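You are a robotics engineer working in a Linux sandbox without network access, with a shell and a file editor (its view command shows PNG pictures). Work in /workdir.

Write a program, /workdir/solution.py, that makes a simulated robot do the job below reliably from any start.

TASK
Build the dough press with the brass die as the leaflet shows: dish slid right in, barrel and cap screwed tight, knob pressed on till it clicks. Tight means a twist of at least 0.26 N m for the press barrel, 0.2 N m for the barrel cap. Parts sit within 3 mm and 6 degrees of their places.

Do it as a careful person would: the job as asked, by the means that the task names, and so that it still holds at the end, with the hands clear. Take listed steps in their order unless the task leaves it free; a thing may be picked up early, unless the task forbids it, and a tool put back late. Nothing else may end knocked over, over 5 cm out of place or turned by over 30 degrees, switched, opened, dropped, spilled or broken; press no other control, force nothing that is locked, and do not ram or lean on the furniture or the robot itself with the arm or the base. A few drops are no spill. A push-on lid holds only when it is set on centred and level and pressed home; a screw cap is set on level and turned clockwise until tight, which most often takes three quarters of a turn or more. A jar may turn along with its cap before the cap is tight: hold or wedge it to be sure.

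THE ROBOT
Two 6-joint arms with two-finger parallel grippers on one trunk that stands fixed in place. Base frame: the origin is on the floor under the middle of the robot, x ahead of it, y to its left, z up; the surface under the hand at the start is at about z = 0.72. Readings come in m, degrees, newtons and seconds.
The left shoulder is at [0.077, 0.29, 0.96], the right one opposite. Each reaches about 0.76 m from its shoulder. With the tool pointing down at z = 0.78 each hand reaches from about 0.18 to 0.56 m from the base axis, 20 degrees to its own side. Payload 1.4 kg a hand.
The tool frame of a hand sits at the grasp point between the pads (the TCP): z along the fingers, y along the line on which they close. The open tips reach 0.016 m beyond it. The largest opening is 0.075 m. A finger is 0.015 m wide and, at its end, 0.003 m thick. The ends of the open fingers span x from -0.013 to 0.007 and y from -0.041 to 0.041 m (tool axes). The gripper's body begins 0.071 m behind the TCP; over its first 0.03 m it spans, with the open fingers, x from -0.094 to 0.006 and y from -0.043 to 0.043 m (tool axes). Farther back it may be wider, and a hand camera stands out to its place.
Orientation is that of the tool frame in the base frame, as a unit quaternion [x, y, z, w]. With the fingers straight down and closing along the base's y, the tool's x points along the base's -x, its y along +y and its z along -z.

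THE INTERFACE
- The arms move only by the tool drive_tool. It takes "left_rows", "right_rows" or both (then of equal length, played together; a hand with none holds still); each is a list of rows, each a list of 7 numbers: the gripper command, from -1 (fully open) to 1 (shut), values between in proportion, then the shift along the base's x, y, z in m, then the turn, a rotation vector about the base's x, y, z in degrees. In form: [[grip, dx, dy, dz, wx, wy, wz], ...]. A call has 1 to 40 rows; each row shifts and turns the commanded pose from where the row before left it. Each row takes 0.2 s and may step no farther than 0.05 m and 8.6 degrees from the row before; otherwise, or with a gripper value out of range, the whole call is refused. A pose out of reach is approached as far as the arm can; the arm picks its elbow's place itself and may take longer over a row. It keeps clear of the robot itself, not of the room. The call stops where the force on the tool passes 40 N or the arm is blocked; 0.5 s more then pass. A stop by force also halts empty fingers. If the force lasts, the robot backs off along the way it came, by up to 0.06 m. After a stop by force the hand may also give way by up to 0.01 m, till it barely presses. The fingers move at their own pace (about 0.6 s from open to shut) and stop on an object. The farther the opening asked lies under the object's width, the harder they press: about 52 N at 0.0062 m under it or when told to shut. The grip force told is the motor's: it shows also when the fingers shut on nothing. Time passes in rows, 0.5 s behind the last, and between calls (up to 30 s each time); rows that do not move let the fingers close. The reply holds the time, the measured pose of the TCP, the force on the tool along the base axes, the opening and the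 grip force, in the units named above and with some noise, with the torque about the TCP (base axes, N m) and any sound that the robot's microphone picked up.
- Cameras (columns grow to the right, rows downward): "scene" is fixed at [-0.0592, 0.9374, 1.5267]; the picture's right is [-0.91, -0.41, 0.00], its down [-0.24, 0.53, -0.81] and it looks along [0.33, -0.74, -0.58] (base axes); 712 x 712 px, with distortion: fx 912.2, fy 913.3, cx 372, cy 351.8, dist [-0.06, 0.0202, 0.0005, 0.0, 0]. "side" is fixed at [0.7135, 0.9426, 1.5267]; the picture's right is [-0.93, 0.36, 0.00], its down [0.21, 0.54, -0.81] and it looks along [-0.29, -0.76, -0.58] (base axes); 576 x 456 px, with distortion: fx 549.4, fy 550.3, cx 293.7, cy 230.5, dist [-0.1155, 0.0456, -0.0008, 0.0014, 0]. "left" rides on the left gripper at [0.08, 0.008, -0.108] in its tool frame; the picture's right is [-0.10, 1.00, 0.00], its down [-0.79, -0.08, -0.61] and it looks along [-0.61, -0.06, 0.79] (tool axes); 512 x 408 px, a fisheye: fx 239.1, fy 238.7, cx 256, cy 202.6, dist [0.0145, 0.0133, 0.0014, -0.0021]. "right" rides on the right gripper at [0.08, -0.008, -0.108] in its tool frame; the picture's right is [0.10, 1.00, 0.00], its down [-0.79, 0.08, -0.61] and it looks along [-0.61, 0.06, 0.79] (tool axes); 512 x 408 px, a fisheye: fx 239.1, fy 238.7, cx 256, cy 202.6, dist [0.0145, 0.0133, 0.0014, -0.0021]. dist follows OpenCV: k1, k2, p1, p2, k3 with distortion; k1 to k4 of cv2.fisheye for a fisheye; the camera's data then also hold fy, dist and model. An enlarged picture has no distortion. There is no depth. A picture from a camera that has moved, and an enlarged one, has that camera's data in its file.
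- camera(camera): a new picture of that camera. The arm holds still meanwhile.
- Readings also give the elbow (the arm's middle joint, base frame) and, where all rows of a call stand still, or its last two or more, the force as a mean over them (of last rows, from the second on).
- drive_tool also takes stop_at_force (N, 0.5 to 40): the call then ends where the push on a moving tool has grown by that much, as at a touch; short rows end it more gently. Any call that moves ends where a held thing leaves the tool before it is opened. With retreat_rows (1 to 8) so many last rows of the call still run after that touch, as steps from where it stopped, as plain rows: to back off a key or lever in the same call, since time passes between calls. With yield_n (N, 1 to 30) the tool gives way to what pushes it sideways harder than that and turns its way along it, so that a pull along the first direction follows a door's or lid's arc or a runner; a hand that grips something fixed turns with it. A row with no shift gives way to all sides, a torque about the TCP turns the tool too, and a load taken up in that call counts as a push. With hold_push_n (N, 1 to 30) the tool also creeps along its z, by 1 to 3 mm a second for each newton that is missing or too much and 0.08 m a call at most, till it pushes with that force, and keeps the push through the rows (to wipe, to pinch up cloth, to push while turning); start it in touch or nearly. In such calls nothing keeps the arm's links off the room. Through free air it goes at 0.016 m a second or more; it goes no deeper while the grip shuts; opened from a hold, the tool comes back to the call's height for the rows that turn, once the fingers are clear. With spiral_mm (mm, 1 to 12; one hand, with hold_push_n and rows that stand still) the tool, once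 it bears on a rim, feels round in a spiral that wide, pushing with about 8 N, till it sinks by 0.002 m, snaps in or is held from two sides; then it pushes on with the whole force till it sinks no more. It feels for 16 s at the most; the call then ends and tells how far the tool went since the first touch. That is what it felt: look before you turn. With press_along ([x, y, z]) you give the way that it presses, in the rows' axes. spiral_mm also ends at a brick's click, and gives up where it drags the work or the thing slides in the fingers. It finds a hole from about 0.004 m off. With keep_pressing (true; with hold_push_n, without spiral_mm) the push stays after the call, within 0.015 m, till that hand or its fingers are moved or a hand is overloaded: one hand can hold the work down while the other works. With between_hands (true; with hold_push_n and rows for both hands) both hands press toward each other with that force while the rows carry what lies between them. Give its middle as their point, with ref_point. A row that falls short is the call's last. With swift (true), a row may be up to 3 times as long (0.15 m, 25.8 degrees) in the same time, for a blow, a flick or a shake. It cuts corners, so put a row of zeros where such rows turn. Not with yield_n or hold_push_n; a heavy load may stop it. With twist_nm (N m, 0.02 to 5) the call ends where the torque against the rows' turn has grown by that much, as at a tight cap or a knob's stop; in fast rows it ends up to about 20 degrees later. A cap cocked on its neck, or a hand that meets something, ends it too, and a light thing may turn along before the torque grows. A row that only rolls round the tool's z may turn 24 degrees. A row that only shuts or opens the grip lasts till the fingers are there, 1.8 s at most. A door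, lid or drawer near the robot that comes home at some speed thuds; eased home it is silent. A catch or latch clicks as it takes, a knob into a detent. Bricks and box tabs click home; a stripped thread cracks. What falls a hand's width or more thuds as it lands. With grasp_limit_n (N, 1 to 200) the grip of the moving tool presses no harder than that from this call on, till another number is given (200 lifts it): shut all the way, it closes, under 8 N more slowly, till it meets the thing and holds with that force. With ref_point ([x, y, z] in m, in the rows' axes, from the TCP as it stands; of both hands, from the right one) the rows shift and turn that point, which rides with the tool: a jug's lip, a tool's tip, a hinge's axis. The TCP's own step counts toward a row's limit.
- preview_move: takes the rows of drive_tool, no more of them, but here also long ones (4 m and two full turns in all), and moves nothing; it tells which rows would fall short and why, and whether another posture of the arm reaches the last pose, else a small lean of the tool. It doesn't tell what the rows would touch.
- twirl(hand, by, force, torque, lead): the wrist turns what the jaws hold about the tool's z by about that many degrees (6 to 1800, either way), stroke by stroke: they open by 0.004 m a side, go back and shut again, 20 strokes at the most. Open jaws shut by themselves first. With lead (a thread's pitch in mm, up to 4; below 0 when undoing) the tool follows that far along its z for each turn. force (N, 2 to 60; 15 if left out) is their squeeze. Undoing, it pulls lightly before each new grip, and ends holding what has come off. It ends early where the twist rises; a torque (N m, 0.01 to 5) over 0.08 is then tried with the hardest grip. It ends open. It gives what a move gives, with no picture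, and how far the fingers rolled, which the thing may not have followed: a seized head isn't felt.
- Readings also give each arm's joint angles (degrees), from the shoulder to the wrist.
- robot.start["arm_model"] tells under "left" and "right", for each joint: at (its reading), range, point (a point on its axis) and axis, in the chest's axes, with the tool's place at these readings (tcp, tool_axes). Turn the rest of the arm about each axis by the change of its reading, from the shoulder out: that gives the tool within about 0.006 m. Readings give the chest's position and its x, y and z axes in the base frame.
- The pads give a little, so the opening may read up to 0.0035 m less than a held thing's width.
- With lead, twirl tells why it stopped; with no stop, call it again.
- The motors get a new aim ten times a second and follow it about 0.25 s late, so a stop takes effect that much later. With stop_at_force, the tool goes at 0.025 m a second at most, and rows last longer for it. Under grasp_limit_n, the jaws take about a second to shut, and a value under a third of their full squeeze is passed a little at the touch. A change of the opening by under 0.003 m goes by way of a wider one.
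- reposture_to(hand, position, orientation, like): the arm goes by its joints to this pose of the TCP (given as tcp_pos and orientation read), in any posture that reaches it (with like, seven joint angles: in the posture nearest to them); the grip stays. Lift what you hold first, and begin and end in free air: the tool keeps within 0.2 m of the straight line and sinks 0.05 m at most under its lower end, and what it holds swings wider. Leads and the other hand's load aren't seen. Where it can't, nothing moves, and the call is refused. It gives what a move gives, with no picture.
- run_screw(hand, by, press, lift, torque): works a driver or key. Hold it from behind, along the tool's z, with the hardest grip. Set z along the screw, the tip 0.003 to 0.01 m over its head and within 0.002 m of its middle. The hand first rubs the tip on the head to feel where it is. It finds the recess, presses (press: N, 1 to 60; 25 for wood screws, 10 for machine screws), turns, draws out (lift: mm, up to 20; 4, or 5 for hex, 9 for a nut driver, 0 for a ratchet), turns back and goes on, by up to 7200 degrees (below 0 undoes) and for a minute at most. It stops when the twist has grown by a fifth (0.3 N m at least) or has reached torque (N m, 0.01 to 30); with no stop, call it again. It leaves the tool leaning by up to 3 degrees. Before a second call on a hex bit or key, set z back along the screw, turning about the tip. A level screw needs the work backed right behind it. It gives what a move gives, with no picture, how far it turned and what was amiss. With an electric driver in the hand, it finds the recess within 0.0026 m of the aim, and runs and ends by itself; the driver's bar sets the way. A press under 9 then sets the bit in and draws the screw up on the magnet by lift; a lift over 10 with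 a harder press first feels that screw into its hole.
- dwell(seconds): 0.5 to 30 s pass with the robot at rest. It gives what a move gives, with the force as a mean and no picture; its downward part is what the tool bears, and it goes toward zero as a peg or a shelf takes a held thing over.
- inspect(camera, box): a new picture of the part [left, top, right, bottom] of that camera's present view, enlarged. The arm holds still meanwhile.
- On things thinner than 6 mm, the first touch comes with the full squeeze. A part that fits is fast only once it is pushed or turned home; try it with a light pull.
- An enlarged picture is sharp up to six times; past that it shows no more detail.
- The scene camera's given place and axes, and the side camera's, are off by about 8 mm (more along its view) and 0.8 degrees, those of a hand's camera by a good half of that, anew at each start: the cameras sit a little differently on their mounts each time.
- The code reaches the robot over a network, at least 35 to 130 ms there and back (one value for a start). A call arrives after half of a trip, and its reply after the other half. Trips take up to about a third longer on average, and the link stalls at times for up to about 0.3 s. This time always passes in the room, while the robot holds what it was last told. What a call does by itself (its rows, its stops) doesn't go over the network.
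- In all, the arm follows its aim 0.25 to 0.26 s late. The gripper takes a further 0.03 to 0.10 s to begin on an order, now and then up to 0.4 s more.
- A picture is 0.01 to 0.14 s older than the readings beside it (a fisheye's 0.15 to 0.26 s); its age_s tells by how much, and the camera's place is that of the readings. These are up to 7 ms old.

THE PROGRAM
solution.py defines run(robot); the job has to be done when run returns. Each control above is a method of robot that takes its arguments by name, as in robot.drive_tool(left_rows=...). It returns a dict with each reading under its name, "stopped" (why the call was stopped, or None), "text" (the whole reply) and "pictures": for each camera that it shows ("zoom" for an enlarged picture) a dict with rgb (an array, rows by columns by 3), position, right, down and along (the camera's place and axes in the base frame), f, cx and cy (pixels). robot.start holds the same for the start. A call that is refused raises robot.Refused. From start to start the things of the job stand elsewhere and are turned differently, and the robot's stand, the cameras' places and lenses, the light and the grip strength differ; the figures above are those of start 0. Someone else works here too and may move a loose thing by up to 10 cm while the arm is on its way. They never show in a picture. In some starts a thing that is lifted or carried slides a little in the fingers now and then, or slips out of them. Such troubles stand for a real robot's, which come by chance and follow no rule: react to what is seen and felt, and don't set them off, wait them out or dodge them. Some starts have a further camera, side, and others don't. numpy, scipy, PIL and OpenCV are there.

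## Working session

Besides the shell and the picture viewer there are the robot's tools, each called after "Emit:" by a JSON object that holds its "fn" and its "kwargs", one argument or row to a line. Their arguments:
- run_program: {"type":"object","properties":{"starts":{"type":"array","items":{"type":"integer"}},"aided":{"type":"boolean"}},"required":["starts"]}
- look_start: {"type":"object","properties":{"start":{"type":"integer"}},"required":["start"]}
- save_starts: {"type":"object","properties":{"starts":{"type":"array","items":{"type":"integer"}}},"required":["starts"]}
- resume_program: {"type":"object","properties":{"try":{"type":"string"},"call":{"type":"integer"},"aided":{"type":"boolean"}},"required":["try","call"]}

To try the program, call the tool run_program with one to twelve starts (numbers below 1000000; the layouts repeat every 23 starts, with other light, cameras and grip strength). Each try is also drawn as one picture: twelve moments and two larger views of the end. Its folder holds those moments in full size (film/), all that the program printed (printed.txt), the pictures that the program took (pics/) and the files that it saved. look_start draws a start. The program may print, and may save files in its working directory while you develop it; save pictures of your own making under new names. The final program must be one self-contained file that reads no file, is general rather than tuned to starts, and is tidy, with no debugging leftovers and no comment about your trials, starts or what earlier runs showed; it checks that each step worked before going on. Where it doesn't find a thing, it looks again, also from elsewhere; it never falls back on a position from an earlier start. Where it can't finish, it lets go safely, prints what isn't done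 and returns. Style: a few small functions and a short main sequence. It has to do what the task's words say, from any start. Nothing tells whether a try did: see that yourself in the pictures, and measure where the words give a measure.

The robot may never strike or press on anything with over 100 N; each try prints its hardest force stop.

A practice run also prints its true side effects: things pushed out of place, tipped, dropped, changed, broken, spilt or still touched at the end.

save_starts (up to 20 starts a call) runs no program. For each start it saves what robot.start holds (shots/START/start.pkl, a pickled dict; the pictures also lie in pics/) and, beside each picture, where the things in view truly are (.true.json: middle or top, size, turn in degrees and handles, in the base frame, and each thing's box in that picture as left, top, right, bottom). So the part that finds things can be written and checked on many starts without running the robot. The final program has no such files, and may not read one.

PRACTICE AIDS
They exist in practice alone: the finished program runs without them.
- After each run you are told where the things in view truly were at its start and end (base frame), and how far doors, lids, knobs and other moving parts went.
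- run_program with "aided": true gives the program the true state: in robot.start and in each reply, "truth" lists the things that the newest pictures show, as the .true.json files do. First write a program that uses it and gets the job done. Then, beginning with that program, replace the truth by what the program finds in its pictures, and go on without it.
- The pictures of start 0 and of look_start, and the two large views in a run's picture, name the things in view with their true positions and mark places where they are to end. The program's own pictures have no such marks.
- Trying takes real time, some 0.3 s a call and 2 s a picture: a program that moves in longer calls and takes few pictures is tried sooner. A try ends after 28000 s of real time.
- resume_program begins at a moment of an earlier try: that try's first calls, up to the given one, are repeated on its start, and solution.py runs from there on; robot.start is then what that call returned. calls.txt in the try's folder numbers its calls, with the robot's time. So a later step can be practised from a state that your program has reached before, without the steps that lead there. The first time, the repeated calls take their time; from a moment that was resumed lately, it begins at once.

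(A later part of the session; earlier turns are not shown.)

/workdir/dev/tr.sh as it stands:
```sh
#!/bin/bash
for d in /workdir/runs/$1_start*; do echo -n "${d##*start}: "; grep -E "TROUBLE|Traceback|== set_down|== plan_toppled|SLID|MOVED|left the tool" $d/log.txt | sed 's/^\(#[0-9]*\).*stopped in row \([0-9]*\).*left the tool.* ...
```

Emit:
{"fn": "run_program", "kwargs": {
  "starts": [116,75,78,82,83,85,87,88,89,90,91,109],
  "aided": true
}}

```text
start 116: the program ran to its end; ended at 960 s after 556 calls; force stops 0; side effects: none; picture: runs/025_start116/film.png
truly, at the start (base frame, m): press stand middle [0.489, 0.026, 0.762], turned 85.0 degrees; catch dish middle [0.495, -0.3, 0.729], turned -77.0 degrees; stick die middle [0.432, 0.139, 0.726], turned -20.0 degrees; press gasket middle [0.507, 0.229, 0.734], turned -96.0 degrees; press plunger middle [0.42, -0.09, 0.787], turned -95.0 degrees; press barrel middle [0.527, 0.143, 0.774], turned -97.0 degrees; barrel cap middle [0.445, -0.176, 0.728], turned -77.0 degrees; palm knob middle [0.687, 0.228, 0.732], turned 150.0 degrees; noodle die middle [0.44, 0.295, 0.726], turned -90.0 degrees; gasket rest middle [0.507, 0.229, 0.726], turned -96.0 degrees
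truly, at the end (base frame, m): press stand middle [0.489, 0.026, 0.762], turned 85.0 degrees; catch dish middle [0.503, 0.024, 0.741], turned 84.0 degrees; stick die middle [0.485, 0.027, 0.808], turned -49.0 degrees; press gasket middle [0.485, 0.026, 0.807], turned -112.0 degrees; press plunger middle [0.485, 0.027, 0.881], turned -79.0 degrees; press barrel middle [0.484, 0.027, 0.85], turned -120.0 degrees; barrel cap middle [0.484, 0.027, 0.902], turned -63.0 degrees; palm knob middle [0.485, 0.027, 0.951], turned 133.0 degrees; blue tray left front ear middle [0.431, -0.491, 0.721], turned to 0.0 degrees (shut 90.0, open 0.0); noodle die middle [0.44, 0.295, 0.726], turned -90.0 degrees; blue tray left inner wall middle [0.52, -0.438, 0.721], turned to 0.0 degrees (shut 90.0, open 0.0); blue tray left wall top middle [0.52, -0.465, 0.721], turned to 0.0 degrees (shut 90.0, open 0.0); blue tray left outer wall middle [0.52, -0.492, 0.721], turned to 0.0 degrees (shut 90.0, open 0.0); blue tray front wall middle [0.43, -0.62, 0.721], turned to 0.0 degrees (shut 90.0, open 0.0); gasket rest middle [0.507, 0.229, 0.726], turned -96.0 degrees; blue tray middle [0.52, -0.62, 0.721], turned -90.0 degrees
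truly, parts that move: blue tray left front ear turns from 90 (shut) to 0 (open) degrees: 0 at the start, 0 to 0 on the way, 0 at the end; blue tray left inner wall turns from 90 (shut) to 0 (open) degrees: 0 at the start, 0 to 0 on the way, 0 at the end; blue tray left wall top turns from 90 (shut) to 0 (open) degrees: 0 at the start, 0 to 0 on the way, 0 at the end; blue tray left outer wall turns from 90 (shut) to 0 (open) degrees: 0 at the start, 0 to 0 on the way, 0 at the end; blue tray front wall turns from 90 (shut) to 0 (open) degrees: 0 at the start, 0 to 0 on the way, 0 at the end; blue tray left back ear turns from 90 (shut) to 0 (open) degrees: 0 at the start, 0 to 0 on the way, 0 at the end

start 75: the program ran to its end; ended at 930 s after 523 calls; force stops 0; side effects: none; picture: runs/025_start75/film.png
truly, at the start (base frame, m): press stand middle [0.43, 0.005, 0.762], turned 18.0 degrees; catch dish middle [0.504, -0.294, 0.729], turned -6.0 degrees; stick die middle [0.385, 0.152, 0.726], turned -158.0 degrees; press gasket middle [0.455, 0.241, 0.734], turned -90.0 degrees; press plunger middle [0.522, -0.152, 0.787], turned 52.0 degrees; press barrel middle [0.53, 0.155, 0.774], turned 38.0 degrees; barrel cap middle [0.404, -0.188, 0.728], turned -93.0 degrees; palm knob middle [0.685, 0.246, 0.732], turned 47.0 degrees; noodle die middle [0.39, 0.295, 0.726], turned -90.0 degrees; gasket rest middle [0.455, 0.241, 0.726], turned -90.0 degrees; blue tray left inner wall middle [0.47, -0.438, 0.721], turned to 0.0 degrees (shut 90.0, open 0.0); blue tray left front ear middle [0.381, -0.491, 0.721], turned to 0.0 degrees (shut 90.0, open 0.0); blue tray left wall top middle [0.47, -0.465, 0.721], turned to 0.0 degrees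 (shut 90.0, open 0.0)
truly, at the end (base frame, m): press stand middle [0.43, 0.005, 0.762], turned 18.0 degrees; catch dish middle [0.434, -0.009, 0.741], turned 17.0 degrees; stick die middle [0.428, 0.01, 0.808], turned -172.0 degrees; press gasket middle [0.428, 0.01, 0.807], turned -140.0 degrees; press plunger middle [0.428, 0.01, 0.881], turned 74.0 degrees; press barrel middle [0.428, 0.01, 0.85], turned 7.0 degrees; barrel cap middle [0.428, 0.01, 0.902], turned -73.0 degrees; palm knob middle [0.428, 0.01, 0.951], turned 14.0 degrees; noodle die middle [0.39, 0.295, 0.726], turned -90.0 degrees; blue tray left front ear middle [0.381, -0.491, 0.721], turned to 0.0 degrees (shut 90.0, open 0.0); blue tray left inner wall middle [0.47, -0.438, 0.721], turned to 0.0 degrees (shut 90.0, open 0.0); blue tray left wall top middle [0.47, -0.465, 0.721], turned to 0.0 degrees (shut 90.0, open 0.0); blue tray left outer wall middle [0.47, -0.493, 0.721], turned to 0.0 degrees (shut 90.0, open 0.0); gasket rest middle [0.455, 0.241, 0.726], turned -90.0 degrees; blue tray front wall middle [0.379, -0.62, 0.721], turned to 0.0 degrees (shut 90.0, open 0.0); blue tray left back ear middle [0.559, -0.491, 0.721], turned to 0.0 degrees (shut 90.0, open 0.0)
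truly, parts that move: blue tray left inner wall turns from 90 (shut) to 0 (open) degrees: 0 at the start, 0 to 0 on the way, 0 at the end; blue tray left front ear turns from 90 (shut) to 0 (open) degrees: 0 at the start, 0 to 0 on the way, 0 at the end; blue tray left wall top turns from 90 (shut) to 0 (open) degrees: 0 at the start, 0 to 0 on the way, 0 at the end; blue tray left outer wall turns from 90 (shut) to 0 (open) degrees: 0 at the start, 0 to 0 on the way, 0 at the end; blue tray front wall turns from 90 (shut) to 0 (open) degrees: 0 at the start, 0 to 0 on the way, 0 at the end; blue tray left back ear turns from 90 (shut) to 0 (open) degrees: 0 at the start, 0 to 0 on the way, 0 at the end; blue tray back wall turns from 90 (shut) to 0 (open) degrees: 0 at the start, 0 to 0 on the way, 0 at the end

start 78: the program ran to its end; ended at 890 s after 521 calls; force stops 0; side effects: none; picture: runs/025_start78/film.png
truly, at the start (base frame, m): press stand middle [0.434, -0.053, 0.762], turned -89.0 degrees; catch dish middle [0.374, -0.307, 0.729], turned -98.0 degrees; stick die middle [0.291, -0.024, 0.726], turned 5.0 degrees; press gasket middle [0.321, 0.168, 0.734], turned -76.0 degrees; press plunger middle [0.499, -0.332, 0.787], turned 75.0 degrees; press barrel middle [0.436, 0.08, 0.774], turned 4.0 degrees; barrel cap middle [0.464, -0.205, 0.728], turned -124.0 degrees; palm knob middle [0.436, 0.224, 0.732], turned 155.0 degrees; gasket rest middle [0.321, 0.168, 0.726], turned -76.0 degrees; noodle die middle [0.34, 0.245, 0.726], turned -90.0 degrees; blue tray left inner wall middle [0.42, -0.488, 0.721], turned to 0.0 degrees (shut 90.0, open 0.0); blue tray left front ear middle [0.331, -0.541, 0.721], turned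 to 0.0 degrees (shut 90.0, open 0.0); blue tray left wall top middle [0.42, -0.515, 0.721], turned to 0.0 degrees (shut 90.0, open 0.0); blue tray left outer wall middle [0.42, -0.542, 0.721], turned to 0.0 degrees (shut 90.0, open 0.0); egg middle [0.707, -0.202, 1.076], turned 17.0 degrees; leaflet middle [0.661, -0.107, 0.853], turned -88.0 degrees
truly, at the end (base frame, m): press stand middle [0.434, -0.053, 0.762], turned -89.0 degrees; catch dish middle [0.42, -0.054, 0.741], turned -89.0 degrees; stick die middle [0.439, -0.053, 0.808], turned -12.0 degrees; press gasket middle [0.439, -0.053, 0.807], turned -132.0 degrees; press plunger middle [0.439, -0.053, 0.881], turned 111.0 degrees; press barrel middle [0.439, -0.053, 0.85], turned -18.0 degrees; barrel cap middle [0.439, -0.053, 0.902], turned -106.0 degrees; palm knob middle [0.439, -0.053, 0.951], turned 123.0 degrees; noodle die middle [0.34, 0.245, 0.726], turned -90.0 degrees; blue tray left front ear middle [0.331, -0.541, 0.721], turned to 0.0 degrees (shut 90.0, open 0.0); blue tray left inner wall middle [0.42, -0.488, 0.721], turned to 0.0 degrees (shut 90.0, open 0.0); blue tray left wall top middle [0.42, -0.515, 0.721], turned to 0.0 degrees (shut 90.0, open 0.0); blue tray left outer wall middle [0.42, -0.542, 0.721], turned to 0.0 degrees (shut 90.0, open 0.0); gasket rest middle [0.321, 0.168, 0.726], turned -76.0 degrees; blue tray left back ear middle [0.51, -0.541, 0.721], turned to 0.0 degrees (shut 90.0, open 0.0); blue tray front wall middle [0.33, -0.67, 0.721], turned to 0.0 degrees (shut 90.0, open 0.0)
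truly, parts that move: blue tray left inner wall turns from 90 (shut) to 0 (open) degrees: 0 at the start, 0 to 0 on the way, 0 at the end; blue tray left front ear turns from 90 (shut) to 0 (open) degrees: 0 at the start, 0 to 0 on the way, 0 at the end; blue tray left wall top turns from 90 (shut) to 0 (open) degrees: 0 at the start, 0 to 0 on the way, 0 at the end; blue tray left outer wall turns from 90 (shut) to 0 (open) degrees: 0 at the start, 0 to 0 on the way, 0 at the end; blue tray left back ear turns from 90 (shut) to 0 (open) degrees: 0 at the start, 0 to 0 on the way, 0 at the end; blue tray front wall turns from 90 (shut) to 0 (open) degrees: 0 at the start, 0 to 0 on the way, 0 at the end

start 82: the program ran to its end; ended at 920 s after 523 calls; force stops 0; side effects: none; picture: runs/025_start82/film.png
truly, at the start (base frame, m): press stand middle [0.477, 0.119, 0.762], turned -96.0 degrees; catch dish middle [0.515, -0.193, 0.729], turned -60.0 degrees; stick die middle [0.374, 0.232, 0.726], turned -123.0 degrees; press gasket middle [0.394, 0.327, 0.734], turned -95.0 degrees; press plunger middle [0.55, -0.012, 0.787], turned 99.0 degrees; press barrel middle [0.502, 0.266, 0.774], turned 126.0 degrees; barrel cap middle [0.416, -0.068, 0.728], turned 159.0 degrees; palm knob middle [0.557, 0.398, 0.732], turned 121.0 degrees; gasket rest middle [0.394, 0.327, 0.726], turned -95.0 degrees; noodle die middle [0.39, 0.395, 0.726], turned -90.0 degrees; blue tray left inner wall middle [0.47, -0.338, 0.721], turned to 0.0 degrees (shut 90.0, open 0.0); blue tray left front ear middle [0.381, -0.391, 0.721], turned to 0.0 degrees (shut 90.0, open 0.0); blue tray left wall top middle [0.47, -0.365, 0.721], turned to 0.0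 degrees (shut 90.0, open 0.0); blue tray left outer wall middle [0.47, -0.392, 0.721], turned to 0.0 degrees (shut 90.0, open 0.0); leaflet middle [0.714, 0.088, 0.853], turned -90.0 degrees; blue tray left back ear middle [0.559, -0.391, 0.721], turned to 0.0 degrees (shut 90.0, open 0.0)
truly, at the end (base frame, m): press stand middle [0.477, 0.119, 0.762], turned -97.0 degrees; catch dish middle [0.463, 0.12, 0.741], turned 85.0 degrees; stick die middle [0.483, 0.118, 0.808], turned -134.0 degrees; press gasket middle [0.483, 0.118, 0.807], turned -113.0 degrees; press plunger middle [0.482, 0.119, 0.881], turned 108.0 degrees; press barrel middle [0.482, 0.118, 0.85], turned 96.0 degrees; barrel cap middle [0.482, 0.118, 0.902], turned 179.0 degrees; palm knob middle [0.482, 0.119, 0.951], turned 86.0 degrees; blue tray left front ear middle [0.381, -0.391, 0.721], turned to 0.0 degrees (shut 90.0, open 0.0); noodle die middle [0.39, 0.395, 0.726], turned -90.0 degrees; gasket rest middle [0.394, 0.327, 0.726], turned -95.0 degrees; blue tray front wall middle [0.38, -0.52, 0.721], turned to 0.0 degrees (shut 90.0, open 0.0); blue tray left outer wall middle [0.47, -0.392, 0.721], turned to 0.0 degrees (shut 90.0, open 0.0); blue tray left wall top middle [0.47, -0.365, 0.721], turned to 0.0 degrees (shut 90.0, open 0.0); blue tray left inner wall middle [0.47, -0.338, 0.721], turned to 0.0 degrees (shut 90.0, open 0.0); blue tray middle [0.47, -0.52, 0.721], turned -90.0 degrees
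truly, parts that move: blue tray left inner wall turns from 90 (shut) to 0 (open) degrees: 0 at the start, 0 to 0 on the way, 0 at the end; blue tray left front ear turns from 90 (shut) to 0 (open) degrees: 0 at the start, 0 to 0 on the way, 0 at the end; blue tray left wall top turns from 90 (shut) to 0 (open) degrees: 0 at the start, 0 to 0 on the way, 0 at the end; blue tray left outer wall turns from 90 (shut) to 0 (open) degrees: 0 at the start, 0 to 0 on the way, 0 at the end; blue tray left back ear turns from 90 (shut) to 0 (open) degrees: 0 at the start, 0 to 0 on the way, 0 at the end; blue tray front wall turns from 90 (shut) to 0 (open) degrees: 0 at the start, 0 to 0 on the way, 0 at the end

start 83: the program ran to its end; ended at 1532 s after 1023 calls; force stops 0; side effects: none; picture: runs/025_start83/film.png
truly, at the start (base frame, m): press stand middle [0.522, 0.0, 0.762], turned -82.0 degrees; catch dish middle [0.478, -0.321, 0.729], turned -71.0 degrees; stick die middle [0.445, 0.148, 0.726], turned 126.0 degrees; press gasket middle [0.511, 0.252, 0.734], turned -92.0 degrees; press plunger middle [0.533, -0.13, 0.787], turned 85.0 degrees; press barrel middle [0.579, 0.124, 0.774], turned -9.0 degrees; barrel cap middle [0.41, -0.167, 0.728], turned 73.0 degrees; palm knob middle [0.58, 0.238, 0.732], turned -176.0 degrees; noodle die middle [0.44, 0.295, 0.726], turned -90.0 degrees; gasket rest middle [0.511, 0.252, 0.726], turned -92.0 degrees; blue tray left inner wall middle [0.52, -0.438, 0.721], turned to 0.0 degrees (shut 90.0, open 0.0); blue tray left front ear middle [0.431, -0.491, 0.721], turned to 0.0 degrees (shut 90.0, open 0.0); blue tray left wall top middle [0.52, -0.465, 0.721], turned to 0.0 degrees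 (shut 90.0, open 0.0); blue tray left outer wall middle [0.52, -0.493, 0.721], turned to 0.0 degrees (shut 90.0, open 0.0); leaflet middle [0.75, -0.058, 0.853], turned -96.0 degrees
truly, at the end (base frame, m): press stand middle [0.522, 0.0, 0.762], turned -82.0 degrees; catch dish middle [0.508, -0.002, 0.741], turned 99.0 degrees; stick die middle [0.477, 0.13, 0.726], turned 11.0 degrees; press gasket middle [0.527, 0.0, 0.807], turned -135.0 degrees; press plunger middle [0.528, 0.001, 0.869], turned 97.0 degrees; press barrel middle [0.527, 0.0, 0.85], turned -33.0 degrees; barrel cap middle [0.41, -0.167, 0.728], turned 73.0 degrees; palm knob middle [0.58, 0.238, 0.732], turned -176.0 degrees; noodle die middle [0.44, 0.295, 0.726], turned -90.0 degrees; leaflet middle [0.75, -0.058, 0.853], turned -96.0 degrees; egg middle [0.807, -0.153, 1.076], turned 17.0 degrees; side plate middle [0.815, -0.15, 1.06], turned 90.0 degrees; gasket rest middle [0.511, 0.252, 0.726], turned -92.0 degrees; trivet middle [0.83, 0.22, 1.059], turned 90.0 degrees
truly, parts that move: blue tray left inner wall turns from 90 (shut) to 0 (open) degrees: 0 at the start, 0 to 0 on the way, 0 at the end; blue tray left front ear turns from 90 (shut) to 0 (open) degrees: 0 at the start, 0 to 0 on the way, 0 at the end; blue tray left wall top turns from 90 (shut) to 0 (open) degrees: 0 at the start, 0 to 0 on the way, 0 at the end; blue tray left outer wall turns from 90 (shut) to 0 (open) degrees: 0 at the start, 0 to 0 on the way, 0 at the end; blue tray front wall turns from 90 (shut) to 0 (open) degrees: 0 at the start, 0 to 0 on the way, 0 at the end; blue tray left back ear turns from 90 (shut) to 0 (open) degrees: 0 at the start, 0 to 0 on the way, 0 at the end; blue tray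 back wall turns from 90 (shut) to 0 (open) degrees: 0 at the start, 0 to 0 on the way, 0 at the end
Stopped: the plunger does not lie in its place. Not fitted: plunger, cap, knob.

start 85: the program ran to its end; ended at 934 s after 532 calls; force stops 0; side effects: none; picture: runs/025_start85/film.png
truly, at the start (base frame, m): press stand middle [0.495, -0.001, 0.762], turned -94.0 degrees; catch dish middle [0.465, -0.284, 0.729], turned 26.0 degrees; stick die middle [0.433, 0.115, 0.726], turned 91.0 degrees; press gasket middle [0.417, 0.188, 0.734], turned -94.0 degrees; press plunger middle [0.529, -0.129, 0.787], turned -83.0 degrees; press barrel middle [0.547, 0.128, 0.774], turned -27.0 degrees; barrel cap middle [0.445, -0.161, 0.728], turned -5.0 degrees; palm knob middle [0.531, 0.255, 0.732], turned -54.0 degrees; noodle die middle [0.44, 0.295, 0.726], turned -90.0 degrees; gasket rest middle [0.417, 0.188, 0.726], turned -94.0 degrees
truly, at the end (base frame, m): press stand middle [0.495, 0.0, 0.762], turned -95.0 degrees; catch dish middle [0.481, 0.001, 0.741], turned 85.0 degrees; stick die middle [0.5, -0.001, 0.808], turned 63.0 degrees; press gasket middle [0.5, -0.001, 0.807], turned -122.0 degrees; press plunger middle [0.499, 0.0, 0.881], turned -68.0 degrees; press barrel middle [0.5, -0.001, 0.85], turned -55.0 degrees; barrel cap middle [0.5, -0.001, 0.902], turned 8.0 degrees; palm knob middle [0.499, 0.0, 0.951], turned -83.0 degrees; noodle die middle [0.44, 0.295, 0.726], turned -90.0 degrees; blue tray left front ear middle [0.431, -0.491, 0.721], turned to 0.0 degrees (shut 90.0, open 0.0); gasket rest middle [0.417, 0.188, 0.726], turned -94.0 degrees; blue tray left inner wall middle [0.52, -0.438,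 0.721], turned to 0.0 degrees (shut 90.0, open 0.0); blue tray left wall top middle [0.52, -0.465, 0.721], turned to 0.0 degrees (shut 90.0, open 0.0); blue tray left outer wall middle [0.52, -0.492, 0.721], turned to 0.0 degrees (shut 90.0, open 0.0); blue tray front wall middle [0.43, -0.62, 0.721], turned to 0.0 degrees (shut 90.0, open 0.0); blue tray middle [0.52, -0.62, 0.721], turned -90.0 degrees
truly, parts that move: blue tray left front ear turns from 90 (shut) to 0 (open) degrees: 0 at the start, 0 to 0 on the way, 0 at the end; blue tray left inner wall turns from 90 (shut) to 0 (open) degrees: 0 at the start, 0 to 0 on the way, 0 at the end; blue tray left wall top turns from 90 (shut) to 0 (open) degrees: 0 at the start, 0 to 0 on the way, 0 at the end; blue tray left outer wall turns from 90 (shut) to 0 (open) degrees: 0 at the start, 0 to 0 on the way, 0 at the end; blue tray front wall turns from 90 (shut) to 0 (open) degrees: 0 at the start, 0 to 0 on the way, 0 at the end; blue tray left back ear turns from 90 (shut) to 0 (open) degrees: 0 at the start, 0 to 0 on the way, 0 at the end

start 87: the program ran to its end; ended at 1132 s after 675 calls; force stops 2, the hardest at 43 N; side effects: none; picture: runs/025_start87/film.png
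truly, at the start (base frame, m): press stand middle [0.344, 0.07, 0.762], turned -83.0 degrees; catch dish middle [0.336, -0.256, 0.729], turned 12.0 degrees; stick die middle [0.361, 0.195, 0.726], turned -5.0 degrees; press gasket middle [0.344, 0.265, 0.734], turned -97.0 degrees; press plunger middle [0.383, -0.046, 0.787], turned -124.0 degrees; press barrel middle [0.45, 0.216, 0.774], turned -19.0 degrees; barrel cap middle [0.283, -0.089, 0.728], turned 158.0 degrees; palm knob middle [0.494, 0.32, 0.732], turned -116.0 degrees; gasket rest middle [0.344, 0.265, 0.726], turned -97.0 degrees; noodle die middle [0.29, 0.345, 0.726], turned -90.0 degrees; trivet middle [0.68, 0.27, 1.059], turned 90.0 degrees; leaflet middle [0.62, 0.001, 0.853], turned -93.0 degrees; egg middle [0.657, -0.103, 1.076], turned 17.0 degrees; blue tray left inner wall middle [0.37, -0.388, 0.721], turned to 0.0 degrees (shut 90.0, open 0.0); side plate middle [0.665, -0.1, 1.06], turned 90.0 degrees; blue tray left wall top middle [0.37, -0.415, 0.721], turned to 0.0 degrees (shut 90.0, open 0.0)
truly, at the end (base frame, m): press stand middle [0.344, 0.07, 0.762], turned -83.0 degrees; catch dish middle [0.329, 0.069, 0.741], turned 97.0 degrees; stick die middle [0.349, 0.071, 0.808], turned -54.0 degrees; press gasket middle [0.349, 0.071, 0.807], turned -128.0 degrees; press plunger middle [0.35, 0.071, 0.881], turned -119.0 degrees; press barrel middle [0.349, 0.071, 0.85], turned -57.0 degrees; barrel cap middle [0.349, 0.071, 0.902], turned 153.0 degrees; palm knob middle [0.35, 0.071, 0.951], turned -157.0 degrees; noodle die middle [0.29, 0.345, 0.726], turned -90.0 degrees; blue tray left front ear middle [0.281, -0.441, 0.721], turned to 0.0 degrees (shut 90.0, open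 0.0); blue tray left inner wall middle [0.37, -0.388, 0.721], turned to 0.0 degrees (shut 90.0, open 0.0); blue tray left wall top middle [0.37, -0.415, 0.721], turned to 0.0 degrees (shut 90.0, open 0.0); blue tray left outer wall middle [0.37, -0.443, 0.721], turned to 0.0 degrees (shut 90.0, open 0.0); gasket rest middle [0.344, 0.265, 0.726], turned -97.0 degrees; blue tray left back ear middle [0.459, -0.441, 0.721], turned to 0.0 degrees (shut 90.0, open 0.0); blue tray front wall middle [0.279, -0.57, 0.721], turned to 0.0 degrees (shut 90.0, open 0.0)
truly, parts that move: blue tray left inner wall turns from 90 (shut) to 0 (open) degrees: 0 at the start, 0 to 0 on the way, 0 at the end; blue tray left wall top turns from 90 (shut) to 0 (open) degrees: 0 at the start, 0 to 0 on the way, 0 at the end; blue tray left front ear turns from 90 (shut) to 0 (open) degrees: 0 at the start, 0 to 0 on the way, 0 at the end; blue tray left outer wall turns from 90 (shut) to 0 (open) degrees: 0 at the start, 0 to 0 on the way, 0 at the end; blue tray left back ear turns from 90 (shut) to 0 (open) degrees: 0 at the start, 0 to 0 on the way, 0 at the end; blue tray front wall turns from 90 (shut) to 0 (open) degrees: 0 at the start, 0 to 0 on the way, 0 at the end; blue tray back wall turns from 90 (shut) to 0 (open) degrees: 0 at the start, 0 to 0 on the way, 0 at the end

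start 88: the program ran to its end; ended at 929 s after 515 calls; force stops 0; side effects: none; picture: runs/025_start88/film.png
truly, at the start (base frame, m): press stand middle [0.478, -0.017, 0.762], turned -88.0 degrees; catch dish middle [0.576, -0.314, 0.729], turned -151.0 degrees; stick die middle [0.52, 0.205, 0.726], turned -102.0 degrees; press gasket middle [0.422, 0.18, 0.734], turned -92.0 degrees; press plunger middle [0.538, -0.164, 0.787], turned 100.0 degrees; press barrel middle [0.586, 0.121, 0.774], turned -150.0 degrees; barrel cap middle [0.452, -0.162, 0.728], turned 10.0 degrees; palm knob middle [0.576, 0.314, 0.732], turned 15.0 degrees; gasket rest middle [0.422, 0.18, 0.726], turned -92.0 degrees; noodle die middle [0.44, 0.295, 0.726], turned -90.0 degrees
truly, at the end (base frame, m): press stand middle [0.478, -0.016, 0.762], turned -89.0 degrees; catch dish middle [0.464, -0.016, 0.741], turned -89.0 degrees; stick die middle [0.483, -0.017, 0.808], turned -108.0 degrees; press gasket middle [0.484, -0.016, 0.807], turned -122.0 degrees; press plunger middle [0.483, -0.016, 0.881], turned 118.0 degrees; press barrel middle [0.483, -0.016, 0.85], turned -179.0 degrees; barrel cap middle [0.483, -0.016, 0.902], turned 22.0 degrees; palm knob middle [0.483, -0.016, 0.951], turned -23.0 degrees; blue tray left front ear middle [0.431, -0.491, 0.721], turned to 0.0 degrees (shut 90.0, open 0.0); noodle die middle [0.44, 0.295, 0.726], turned -90.0 degrees; blue tray left inner wall middle [0.52, -0.438, 0.721], turned to 0.0 degrees (shut 90.0, open 0.0); blue tray left wall top middle [0.52, -0.465, 0.721], turned to 0.0 degrees (shut 90.0, open 0.0); gasket rest middle [0.422, 0.18, 0.726], turned -92.0 degrees; blue tray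 left outer wall middle [0.52, -0.493, 0.721], turned to 0.0 degrees (shut 90.0, open 0.0); blue tray front wall middle [0.429, -0.62, 0.721], turned to 0.0 degrees (shut 90.0, open 0.0); blue tray middle [0.52, -0.62, 0.721], turned -90.0 degrees
truly, parts that move: blue tray left front ear turns from 90 (shut) to 0 (open) degrees: 0 at the start, 0 to 0 on the way, 0 at the end; blue tray left inner wall turns from 90 (shut) to 0 (open) degrees: 0 at the start, 0 to 0 on the way, 0 at the end; blue tray left wall top turns from 90 (shut) to 0 (open) degrees: 0 at the start, 0 to 0 on the way, 0 at the end; blue tray left outer wall turns from 90 (shut) to 0 (open) degrees: 0 at the start, 0 to 0 on the way, 0 at the end; blue tray front wall turns from 90 (shut) to 0 (open) degrees: 0 at the start, 0 to 0 on the way, 0 at the end; blue tray left back ear turns from 90 (shut) to 0 (open) degrees: 0 at the start, 0 to 0 on the way, 0 at the end

start 89: the program ran to its end; ended at 479 s after 345 calls; force stops 0; side effects: none; picture: runs/025_start89/film.png
truly, at the start (base frame, m): press stand middle [0.416, -0.017, 0.762], turned -72.0 degrees; catch dish middle [0.358, -0.335, 0.729], turned 26.0 degrees; stick die middle [0.432, 0.128, 0.726], turned -108.0 degrees; press gasket middle [0.334, 0.156, 0.734], turned -104.0 degrees; press plunger middle [0.447, -0.21, 0.787], turned 8.0 degrees; press barrel middle [0.515, 0.125, 0.774], turned -121.0 degrees; barrel cap middle [0.337, -0.18, 0.728], turned 69.0 degrees; palm knob middle [0.515, 0.232, 0.732], turned 110.0 degrees; gasket rest middle [0.334, 0.156, 0.726], turned -104.0 degrees; noodle die middle [0.34, 0.245, 0.726], turned -90.0 degrees; leaflet middle [0.639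, -0.168, 0.853], turned -93.0 degrees; egg middle [0.707, -0.203, 1.076], turned 17.0 degrees; side plate middle [0.715, -0.2, 1.06], turned 90.0 degrees
truly, at the end (base frame, m): press stand middle [0.416, -0.017, 0.762], turned -72.0 degrees; catch dish middle [0.403, -0.021, 0.741], turned 108.0 degrees; stick die middle [0.419, -0.014, 0.809], turned -145.0 degrees; press gasket middle [0.334, 0.156, 0.734], turned -104.0 degrees; press plunger middle [0.447, -0.21, 0.787], turned 8.0 degrees; press barrel middle [0.515, 0.125, 0.774], turned -121.0 degrees; barrel cap middle [0.337, -0.18, 0.728], turned 69.0 degrees; palm knob middle [0.515, 0.232, 0.732], turned 110.0 degrees; gasket rest middle [0.334, 0.156, 0.726], turned -104.0 degrees; leaflet middle [0.639, -0.168, 0.853], turned -93.0 degrees; noodle die middle [0.34, 0.245, 0.726], turned -90.0 degrees; side plate middle [0.715, -0.2, 1.06], turned 90.0 degrees; egg middle [0.707, -0.203, 1.076], turned 17.0 degrees; trivet middle [0.73, 0.17, 1.059], turned 90.0 degrees
truly, parts that move: blue tray left front ear turns from 90 (shut) to 0 (open) degrees: 0 at the start, 0 to 0 on the way, 0 at the end; blue tray left inner wall turns from 90 (shut) to 0 (open) degrees: 0 at the start, 0 to 0 on the way, 0 at the end; blue tray left wall top turns from 90 (shut) to 0 (open) degrees: 0 at the start, 0 to 0 on the way, 0 at the end; blue tray left outer wall turns from 90 (shut) to 0 (open) degrees: 0 at the start, 0 to 0 on the way, 0 at the end; blue tray left back ear turns from 90 (shut) to 0 (open) degrees: 0 at the start, 0 to 0 on the way, 0 at the end; blue tray front wall turns from 90 (shut) to 0 (open) degrees: 0 at the start, 0 to 0 on the way, 0 at the end
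Stopped: the die is not where it was. Not fitted: die, gasket, barrel, plunger, cap, knob.

start 90: the program ran to its end; ended at 960 s after 559 calls; force stops 0; side effects: none; picture: runs/025_start90/film.png
truly, at the start (base frame, m): press stand middle [0.472, 0.022, 0.762], turned -90.0 degrees; catch dish middle [0.426, -0.283, 0.729], turned -41.0 degrees; stick die middle [0.423, 0.139, 0.726], turned 28.0 degrees; press gasket middle [0.465, 0.281, 0.734], turned -64.0 degrees; press plunger middle [0.515, -0.117, 0.787], turned 94.0 degrees; press barrel middle [0.533, 0.17, 0.774], turned 170.0 degrees; barrel cap middle [0.4, -0.113, 0.728], turned 66.0 degrees; palm knob middle [0.607, 0.245, 0.732], turned 7.0 degrees; noodle die middle [0.39, 0.295, 0.726], turned -90.0 degrees; gasket rest middle [0.465, 0.281, 0.726], turned -64.0 degrees; blue tray left inner wall middle [0.47, -0.438, 0.721], turned to 0.0 degrees (shut 90.0, open 0.0); leaflet middle [0.688, -0.02, 0.853], turned -91.0 degrees; blue tray left front ear middle [0.381, -0.491, 0.721], turned to 0.0 degrees (shut 90.0, open 0.0)
truly, at the end (base frame, m): press stand middle [0.472, 0.022, 0.762], turned -90.0 degrees; catch dish middle [0.457, 0.022, 0.741], turned 90.0 degrees; stick die middle [0.477, 0.022, 0.808], turned 38.0 degrees; press gasket middle [0.477, 0.022, 0.807], turned -113.0 degrees; press plunger middle [0.477, 0.023, 0.881], turned 110.0 degrees; press barrel middle [0.477, 0.022, 0.85], turned 139.0 degrees; barrel cap middle [0.477, 0.022, 0.902], turned 72.0 degrees; palm knob middle [0.477, 0.023, 0.951], turned -21.0 degrees; noodle die middle [0.39, 0.295, 0.726], turned -90.0 degrees; blue tray left front ear middle [0.381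, -0.491, 0.721], turned to 0.0 degrees (shut 90.0, open 0.0); gasket rest middle [0.465, 0.281, 0.726], turned -64.0 degrees; blue tray left inner wall middle [0.47, -0.438, 0.721], turned to 0.0 degrees (shut 90.0, open 0.0); blue tray left wall top middle [0.47, -0.465, 0.721], turned to 0.0 degrees (shut 90.0, open 0.0); blue tray left outer wall middle [0.47, -0.493, 0.721], turned to 0.0 degrees (shut 90.0, open 0.0); blue tray front wall middle [0.379, -0.62, 0.721], turned to 0.0 degrees (shut 90.0, open 0.0); blue tray middle [0.47, -0.62, 0.721], turned -90.0 degrees
truly, parts that move: blue tray left inner wall turns from 90 (shut) to 0 (open) degrees: 0 at the start, 0 to 0 on the way, 0 at the end; blue tray left front ear turns from 90 (shut) to 0 (open) degrees: 0 at the start, 0 to 0 on the way, 0 at the end; blue tray left wall top turns from 90 (shut) to 0 (open) degrees: 0 at the start, 0 to 0 on the way, 0 at the end; blue tray left outer wall turns from 90 (shut) to 0 (open) degrees: 0 at the start, 0 to 0 on the way, 0 at the end; blue tray front wall turns from 90 (shut) to 0 (open) degrees: 0 at the start, 0 to 0 on the way, 0 at the end; blue tray left back ear turns from 90 (shut) to 0 (open) degrees: 0 at the start, 0 to 0 on the way, 0 at the end

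start 91: the program ran to its end; ended at 887 s after 502 calls; force stops 0; side effects: none; picture: runs/025_start91/film.png
truly, at the start (base frame, m): press stand middle [0.472, 0.006, 0.762], turned -78.0 degrees; catch dish middle [0.425, -0.34, 0.729], turned 83.0 degrees; stick die middle [0.353, 0.133, 0.726], turned -128.0 degrees; press gasket middle [0.49, 0.273, 0.734], turned -61.0 degrees; press plunger middle [0.435, -0.153, 0.787], turned 28.0 degrees; press barrel middle [0.552, 0.167, 0.774], turned -111.0 degrees; barrel cap middle [0.35, -0.176, 0.728], turned 116.0 degrees; palm knob middle [0.654, 0.251, 0.732], turned -149.0 degrees; noodle die middle [0.39, 0.295, 0.726], turned -90.0 degrees; blue tray left inner wall middle [0.47, -0.438, 0.721], turned to 0.0 degrees (shut 90.0, open 0.0); blue tray left wall top middle [0.47, -0.465, 0.721], turned to 0.0 degrees (shut 90.0, open 0.0); gasket rest middle [0.49, 0.273, 0.726], turned -61.0 degrees; blue tray left front ear middle [0.381, -0.491, 0.721], turned to 0.0 degrees (shut 90.0, open 0.0); blue tray left outer wall middle [0.47, -0.493, 0.721], turned to 0.0 degrees (shut 90.0, open 0.0); leaflet middle [0.725, -0.05, 0.853], turned -91.0 degrees; egg middle [0.757, -0.153, 1.076], turned 17.0 degrees
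truly, at the end (base frame, m): press stand middle [0.472, 0.007, 0.762], turned -79.0 degrees; catch dish middle [0.459, 0.005, 0.741], turned -79.0 degrees; stick die middle [0.477, 0.009, 0.808], turned -135.0 degrees; press gasket middle [0.477, 0.008, 0.807], turned -124.0 degrees; press plunger middle [0.477, 0.009, 0.881], turned 47.0 degrees; press barrel middle [0.477, 0.008, 0.85], turned -145.0 degrees; barrel cap middle [0.477, 0.008, 0.902], turned 107.0 degrees; palm knob middle [0.477, 0.009, 0.951], turned -179.0 degrees; noodle die middle [0.39, 0.295, 0.726], turned -90.0 degrees; blue tray left front ear middle [0.381, -0.491, 0.721], turned to 0.0 degrees (shut 90.0, open 0.0); blue tray left inner wall middle [0.47, -0.438, 0.721], turned to 0.0 degrees (shut 90.0, open 0.0); blue tray left wall top middle [0.47, -0.465, 0.721], turned to 0.0 degrees (shut 90.0, open 0.0); blue tray left outer wall middle [0.47, -0.493, 0.721], turned to 0.0 degrees (shut 90.0, open 0.0); gasket rest middle [0.49, 0.273, 0.726], turned -61.0 degrees; blue tray front wall middle [0.379, -0.62, 0.721], turned to 0.0 degrees (shut 90.0, open 0.0); blue tray left back ear middle [0.559, -0.491, 0.721], turned to 0.0 degrees (shut 90.0, open 0.0)
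truly, parts that move: blue tray left inner wall turns from 90 (shut) to 0 (open) degrees: 0 at the start, 0 to 0 on the way, 0 at the end; blue tray left wall top turns from 90 (shut) to 0 (open) degrees: 0 at the start, 0 to 0 on the way, 0 at the end; blue tray left front ear turns from 90 (shut) to 0 (open) degrees: 0 at the start, 0 to 0 on the way, 0 at the end; blue tray left outer wall turns from 90 (shut) to 0 (open) degrees: 0 at the start, 0 to 0 on the way, 0 at the end; blue tray front wall turns from 90 (shut) to 0 (open) degrees: 0 at the start, 0 to 0 on the way, 0 at the end; blue tray left back ear turns from 90 (shut) to 0 (open) degrees: 0 at the start, 0 to 0 on the way, 0 at the end; blue tray back wall turns from 90 (shut) to 0 (open) degrees: 0 at the start, 0 to 0 on the way, 0 at the end

start 109: the program ran to its end; ended at 914 s after 531 calls; force stops 0; side effects: none; picture: runs/025_start109/film.png
truly, at the start (base frame, m): press stand middle [0.376, -0.011, 0.762], turned 103.0 degrees; catch dish middle [0.339, -0.331, 0.729], turned -162.0 degrees; stick die middle [0.281, 0.127, 0.726], turned -177.0 degrees; press gasket middle [0.323, 0.219, 0.734], turned -92.0 degrees; press plunger middle [0.38, -0.179, 0.787], turned 80.0 degrees; press barrel middle [0.387, 0.119, 0.774], turned -84.0 degrees; barrel cap middle [0.299, -0.2, 0.728], turned -166.0 degrees; palm knob middle [0.414, 0.248, 0.732], turned -9.0 degrees; gasket rest middle [0.323, 0.219, 0.726], turned -92.0 degrees; noodle die middle [0.29, 0.295, 0.726], turned -90.0 degrees; leaflet middle [0.597, -0.051, 0.853], turned -87.0 degrees; egg middle [0.657, -0.153, 1.076], turned 17.0 degrees; side plate middle [0.665, -0.15, 1.06],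 turned 90.0 degrees; blue tray left inner wall middle [0.37, -0.438, 0.721], turned to 0.0 degrees (shut 90.0, open 0.0); blue tray left wall top middle [0.37, -0.465, 0.721], turned to 0.0 degrees (shut 90.0, open 0.0); blue tray left front ear middle [0.281, -0.491, 0.721], turned to 0.0 degrees (shut 90.0, open 0.0)
truly, at the end (base frame, m): press stand middle [0.376, -0.011, 0.762], turned 103.0 degrees; catch dish middle [0.39, -0.008, 0.741], turned -78.0 degrees; stick die middle [0.371, -0.012, 0.808], turned -146.0 degrees; press gasket middle [0.371, -0.012, 0.807], turned -149.0 degrees; press plunger middle [0.372, -0.012, 0.881], turned 104.0 degrees; press barrel middle [0.371, -0.012, 0.85], turned -111.0 degrees; barrel cap middle [0.371, -0.012, 0.902], turned -159.0 degrees; palm knob middle [0.372, -0.012, 0.951], turned -45.0 degrees; noodle die middle [0.29, 0.295, 0.726], turned -90.0 degrees; blue tray left inner wall middle [0.37, -0.438, 0.721], turned to 0.0 degrees (shut 90.0, open 0.0); blue tray left front ear middle [0.281, -0.491, 0.721], turned to 0.0 degrees (shut 90.0, open 0.0); blue tray left wall top middle [0.37, -0.465, 0.721], turned to 0.0 degrees (shut 90.0, open 0.0); blue tray left outer wall middle [0.37, -0.493, 0.721], turned to 0.0 degrees (shut 90.0, open 0.0); gasket rest middle [0.323, 0.219, 0.726], turned -92.0 degrees; blue tray left back ear middle [0.459, -0.491, 0.721], turned to 0.0 degrees (shut 90.0, open 0.0); blue tray front wall middle [0.279, -0.62, 0.721], turned to 0.0 degrees (shut 90.0, open 0.0)
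truly, parts that move: blue tray left inner wall turns from 90 (shut) to 0 (open) degrees: 0 at the start, 0 to 0 on the way, 0 at the end; blue tray left wall top turns from 90 (shut) to 0 (open) degrees: 0 at the start, 0 to 0 on the way, 0 at the end; blue tray left front ear turns from 90 (shut) to 0 (open) degrees: 0 at the start, 0 to 0 on the way, 0 at the end; blue tray left outer wall turns from 90 (shut) to 0 (open) degrees: 0 at the start, 0 to 0 on the way, 0 at the end; blue tray left back ear turns from 90 (shut) to 0 (open) degrees: 0 at the start, 0 to 0 on the way, 0 at the end; blue tray front wall turns from 90 (shut) to 0 (open) degrees: 0 at the start, 0 to 0 on the way, 0 at the end
```

```bash
cd /workdir && bash dev/tr.sh 025 1500 | head -120
```

```text
109: SLID dish [-0 -1 6 -0 -6 -1.];T:dish does not lie in its place;SLID die [1 0 4 -0 1 0.];

116: #379 SLIPOUT row 6;T:cap notbetween;

75: 2 T:dish has been moved;T:dish gone;

78: SLID dish [2 0 -6 0 -0 0.];

82: 
83: #78 SLIPOUT row 2;T:right hand has met something;set_down;T:dish notbetween;SLID dish [5 -0 -8 1 6 1.];MOVED die [0.445,0.148,0.726] 126.0 @ 160 -> [0.491,0.184,0.726] 119.0 tilt 0 @ 161;T:die gone;SLID gasket [3 0 2 -0 10 -0.];SLID gasket [1 -0 -1 0 5 -0.];SLID gasket [2 -0 -0 0 7 -0.];SLID gasket [-0 0 -3 0 9 -0.];T:gasket does not sit in the fingers as it should;MOVED die [0.528,0.0,0.808] 101.0 @ 335 -> [0.525,0.002,0.812] 99.0 tilt 13 @ 336;set_down;MOVED die [0.525,0.002,0.812] 99.0 @ 336 -> [0.469,0.132,0.726] 5.0 tilt 0 @ 337;MOVED die [0.471,0.131,0.726] 6.0 @ 339 -> [0.474,0.131,0.726] 8.0 tilt 0 @ 340;T:gasket gone;T:stand gone;set_down;T:gasket gone;T:plunger does not lie in its place;SLID plunger [-11 1 9 -0 -5 0.];T:plunger does not lie in its place;SLID plunger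 [-6 3 6 -1 -2 1.];T:plunger does not lie in its place;T:plunger notbetween;SLID plunger [-6 1 2 -0 -3 0.];T:plunger does not lie in its place;SLID plunger [-4 2 2 -1 -2 1.];T:plunger does not lie in its place;SLID plunger [-3 2 4 -0 -1 1.];T:plunger does not lie in its place;SLID plunger [-22 1 21 -0 -14 0.];T:plunger does not lie in its place;

85: 
87: SLID dish [2 0 4 -1 -2 0.];MOVED dish [0.33,0.069,0.741] 97.0 @ 136 -> [0.33,0.067,0.751] 98.0 tilt 10 @ 137;T:dish does not lie in its place;MOVED dish [0.33,0.067,0.751] 98.0 @ 138 -> [0.327,0.068,0.741] 97.0 tilt 0 @ 139;T:left hand has met something;set_down;TROUBLE no hand can get at the table;T:left hand has met something;MOVED dish [0.304,0.153,0.741] 98.0 @ 225 -> [0.305,0.153,0.741] 98.0 tilt 0 @ 226;T:dish notbetween;SLID plunger [5 -0 13 0 -2 -0.];

88: 
89: 2 T:die does not lie in its place;6 T:die gone;

90: MOVED dish [0.459,0.023,0.741] 89.0 @ 118 -> [0.458,0.022,0.75] 90.0 tilt 9 @ 119;T:dish does not lie in its place;MOVED dish [0.458,0.022,0.75] 90.0 @ 120 -> [0.457,0.022,0.741] 90.0 tilt 0 @ 121;

91: SLID plunger [10 0 7 -0 -1 0.];
```

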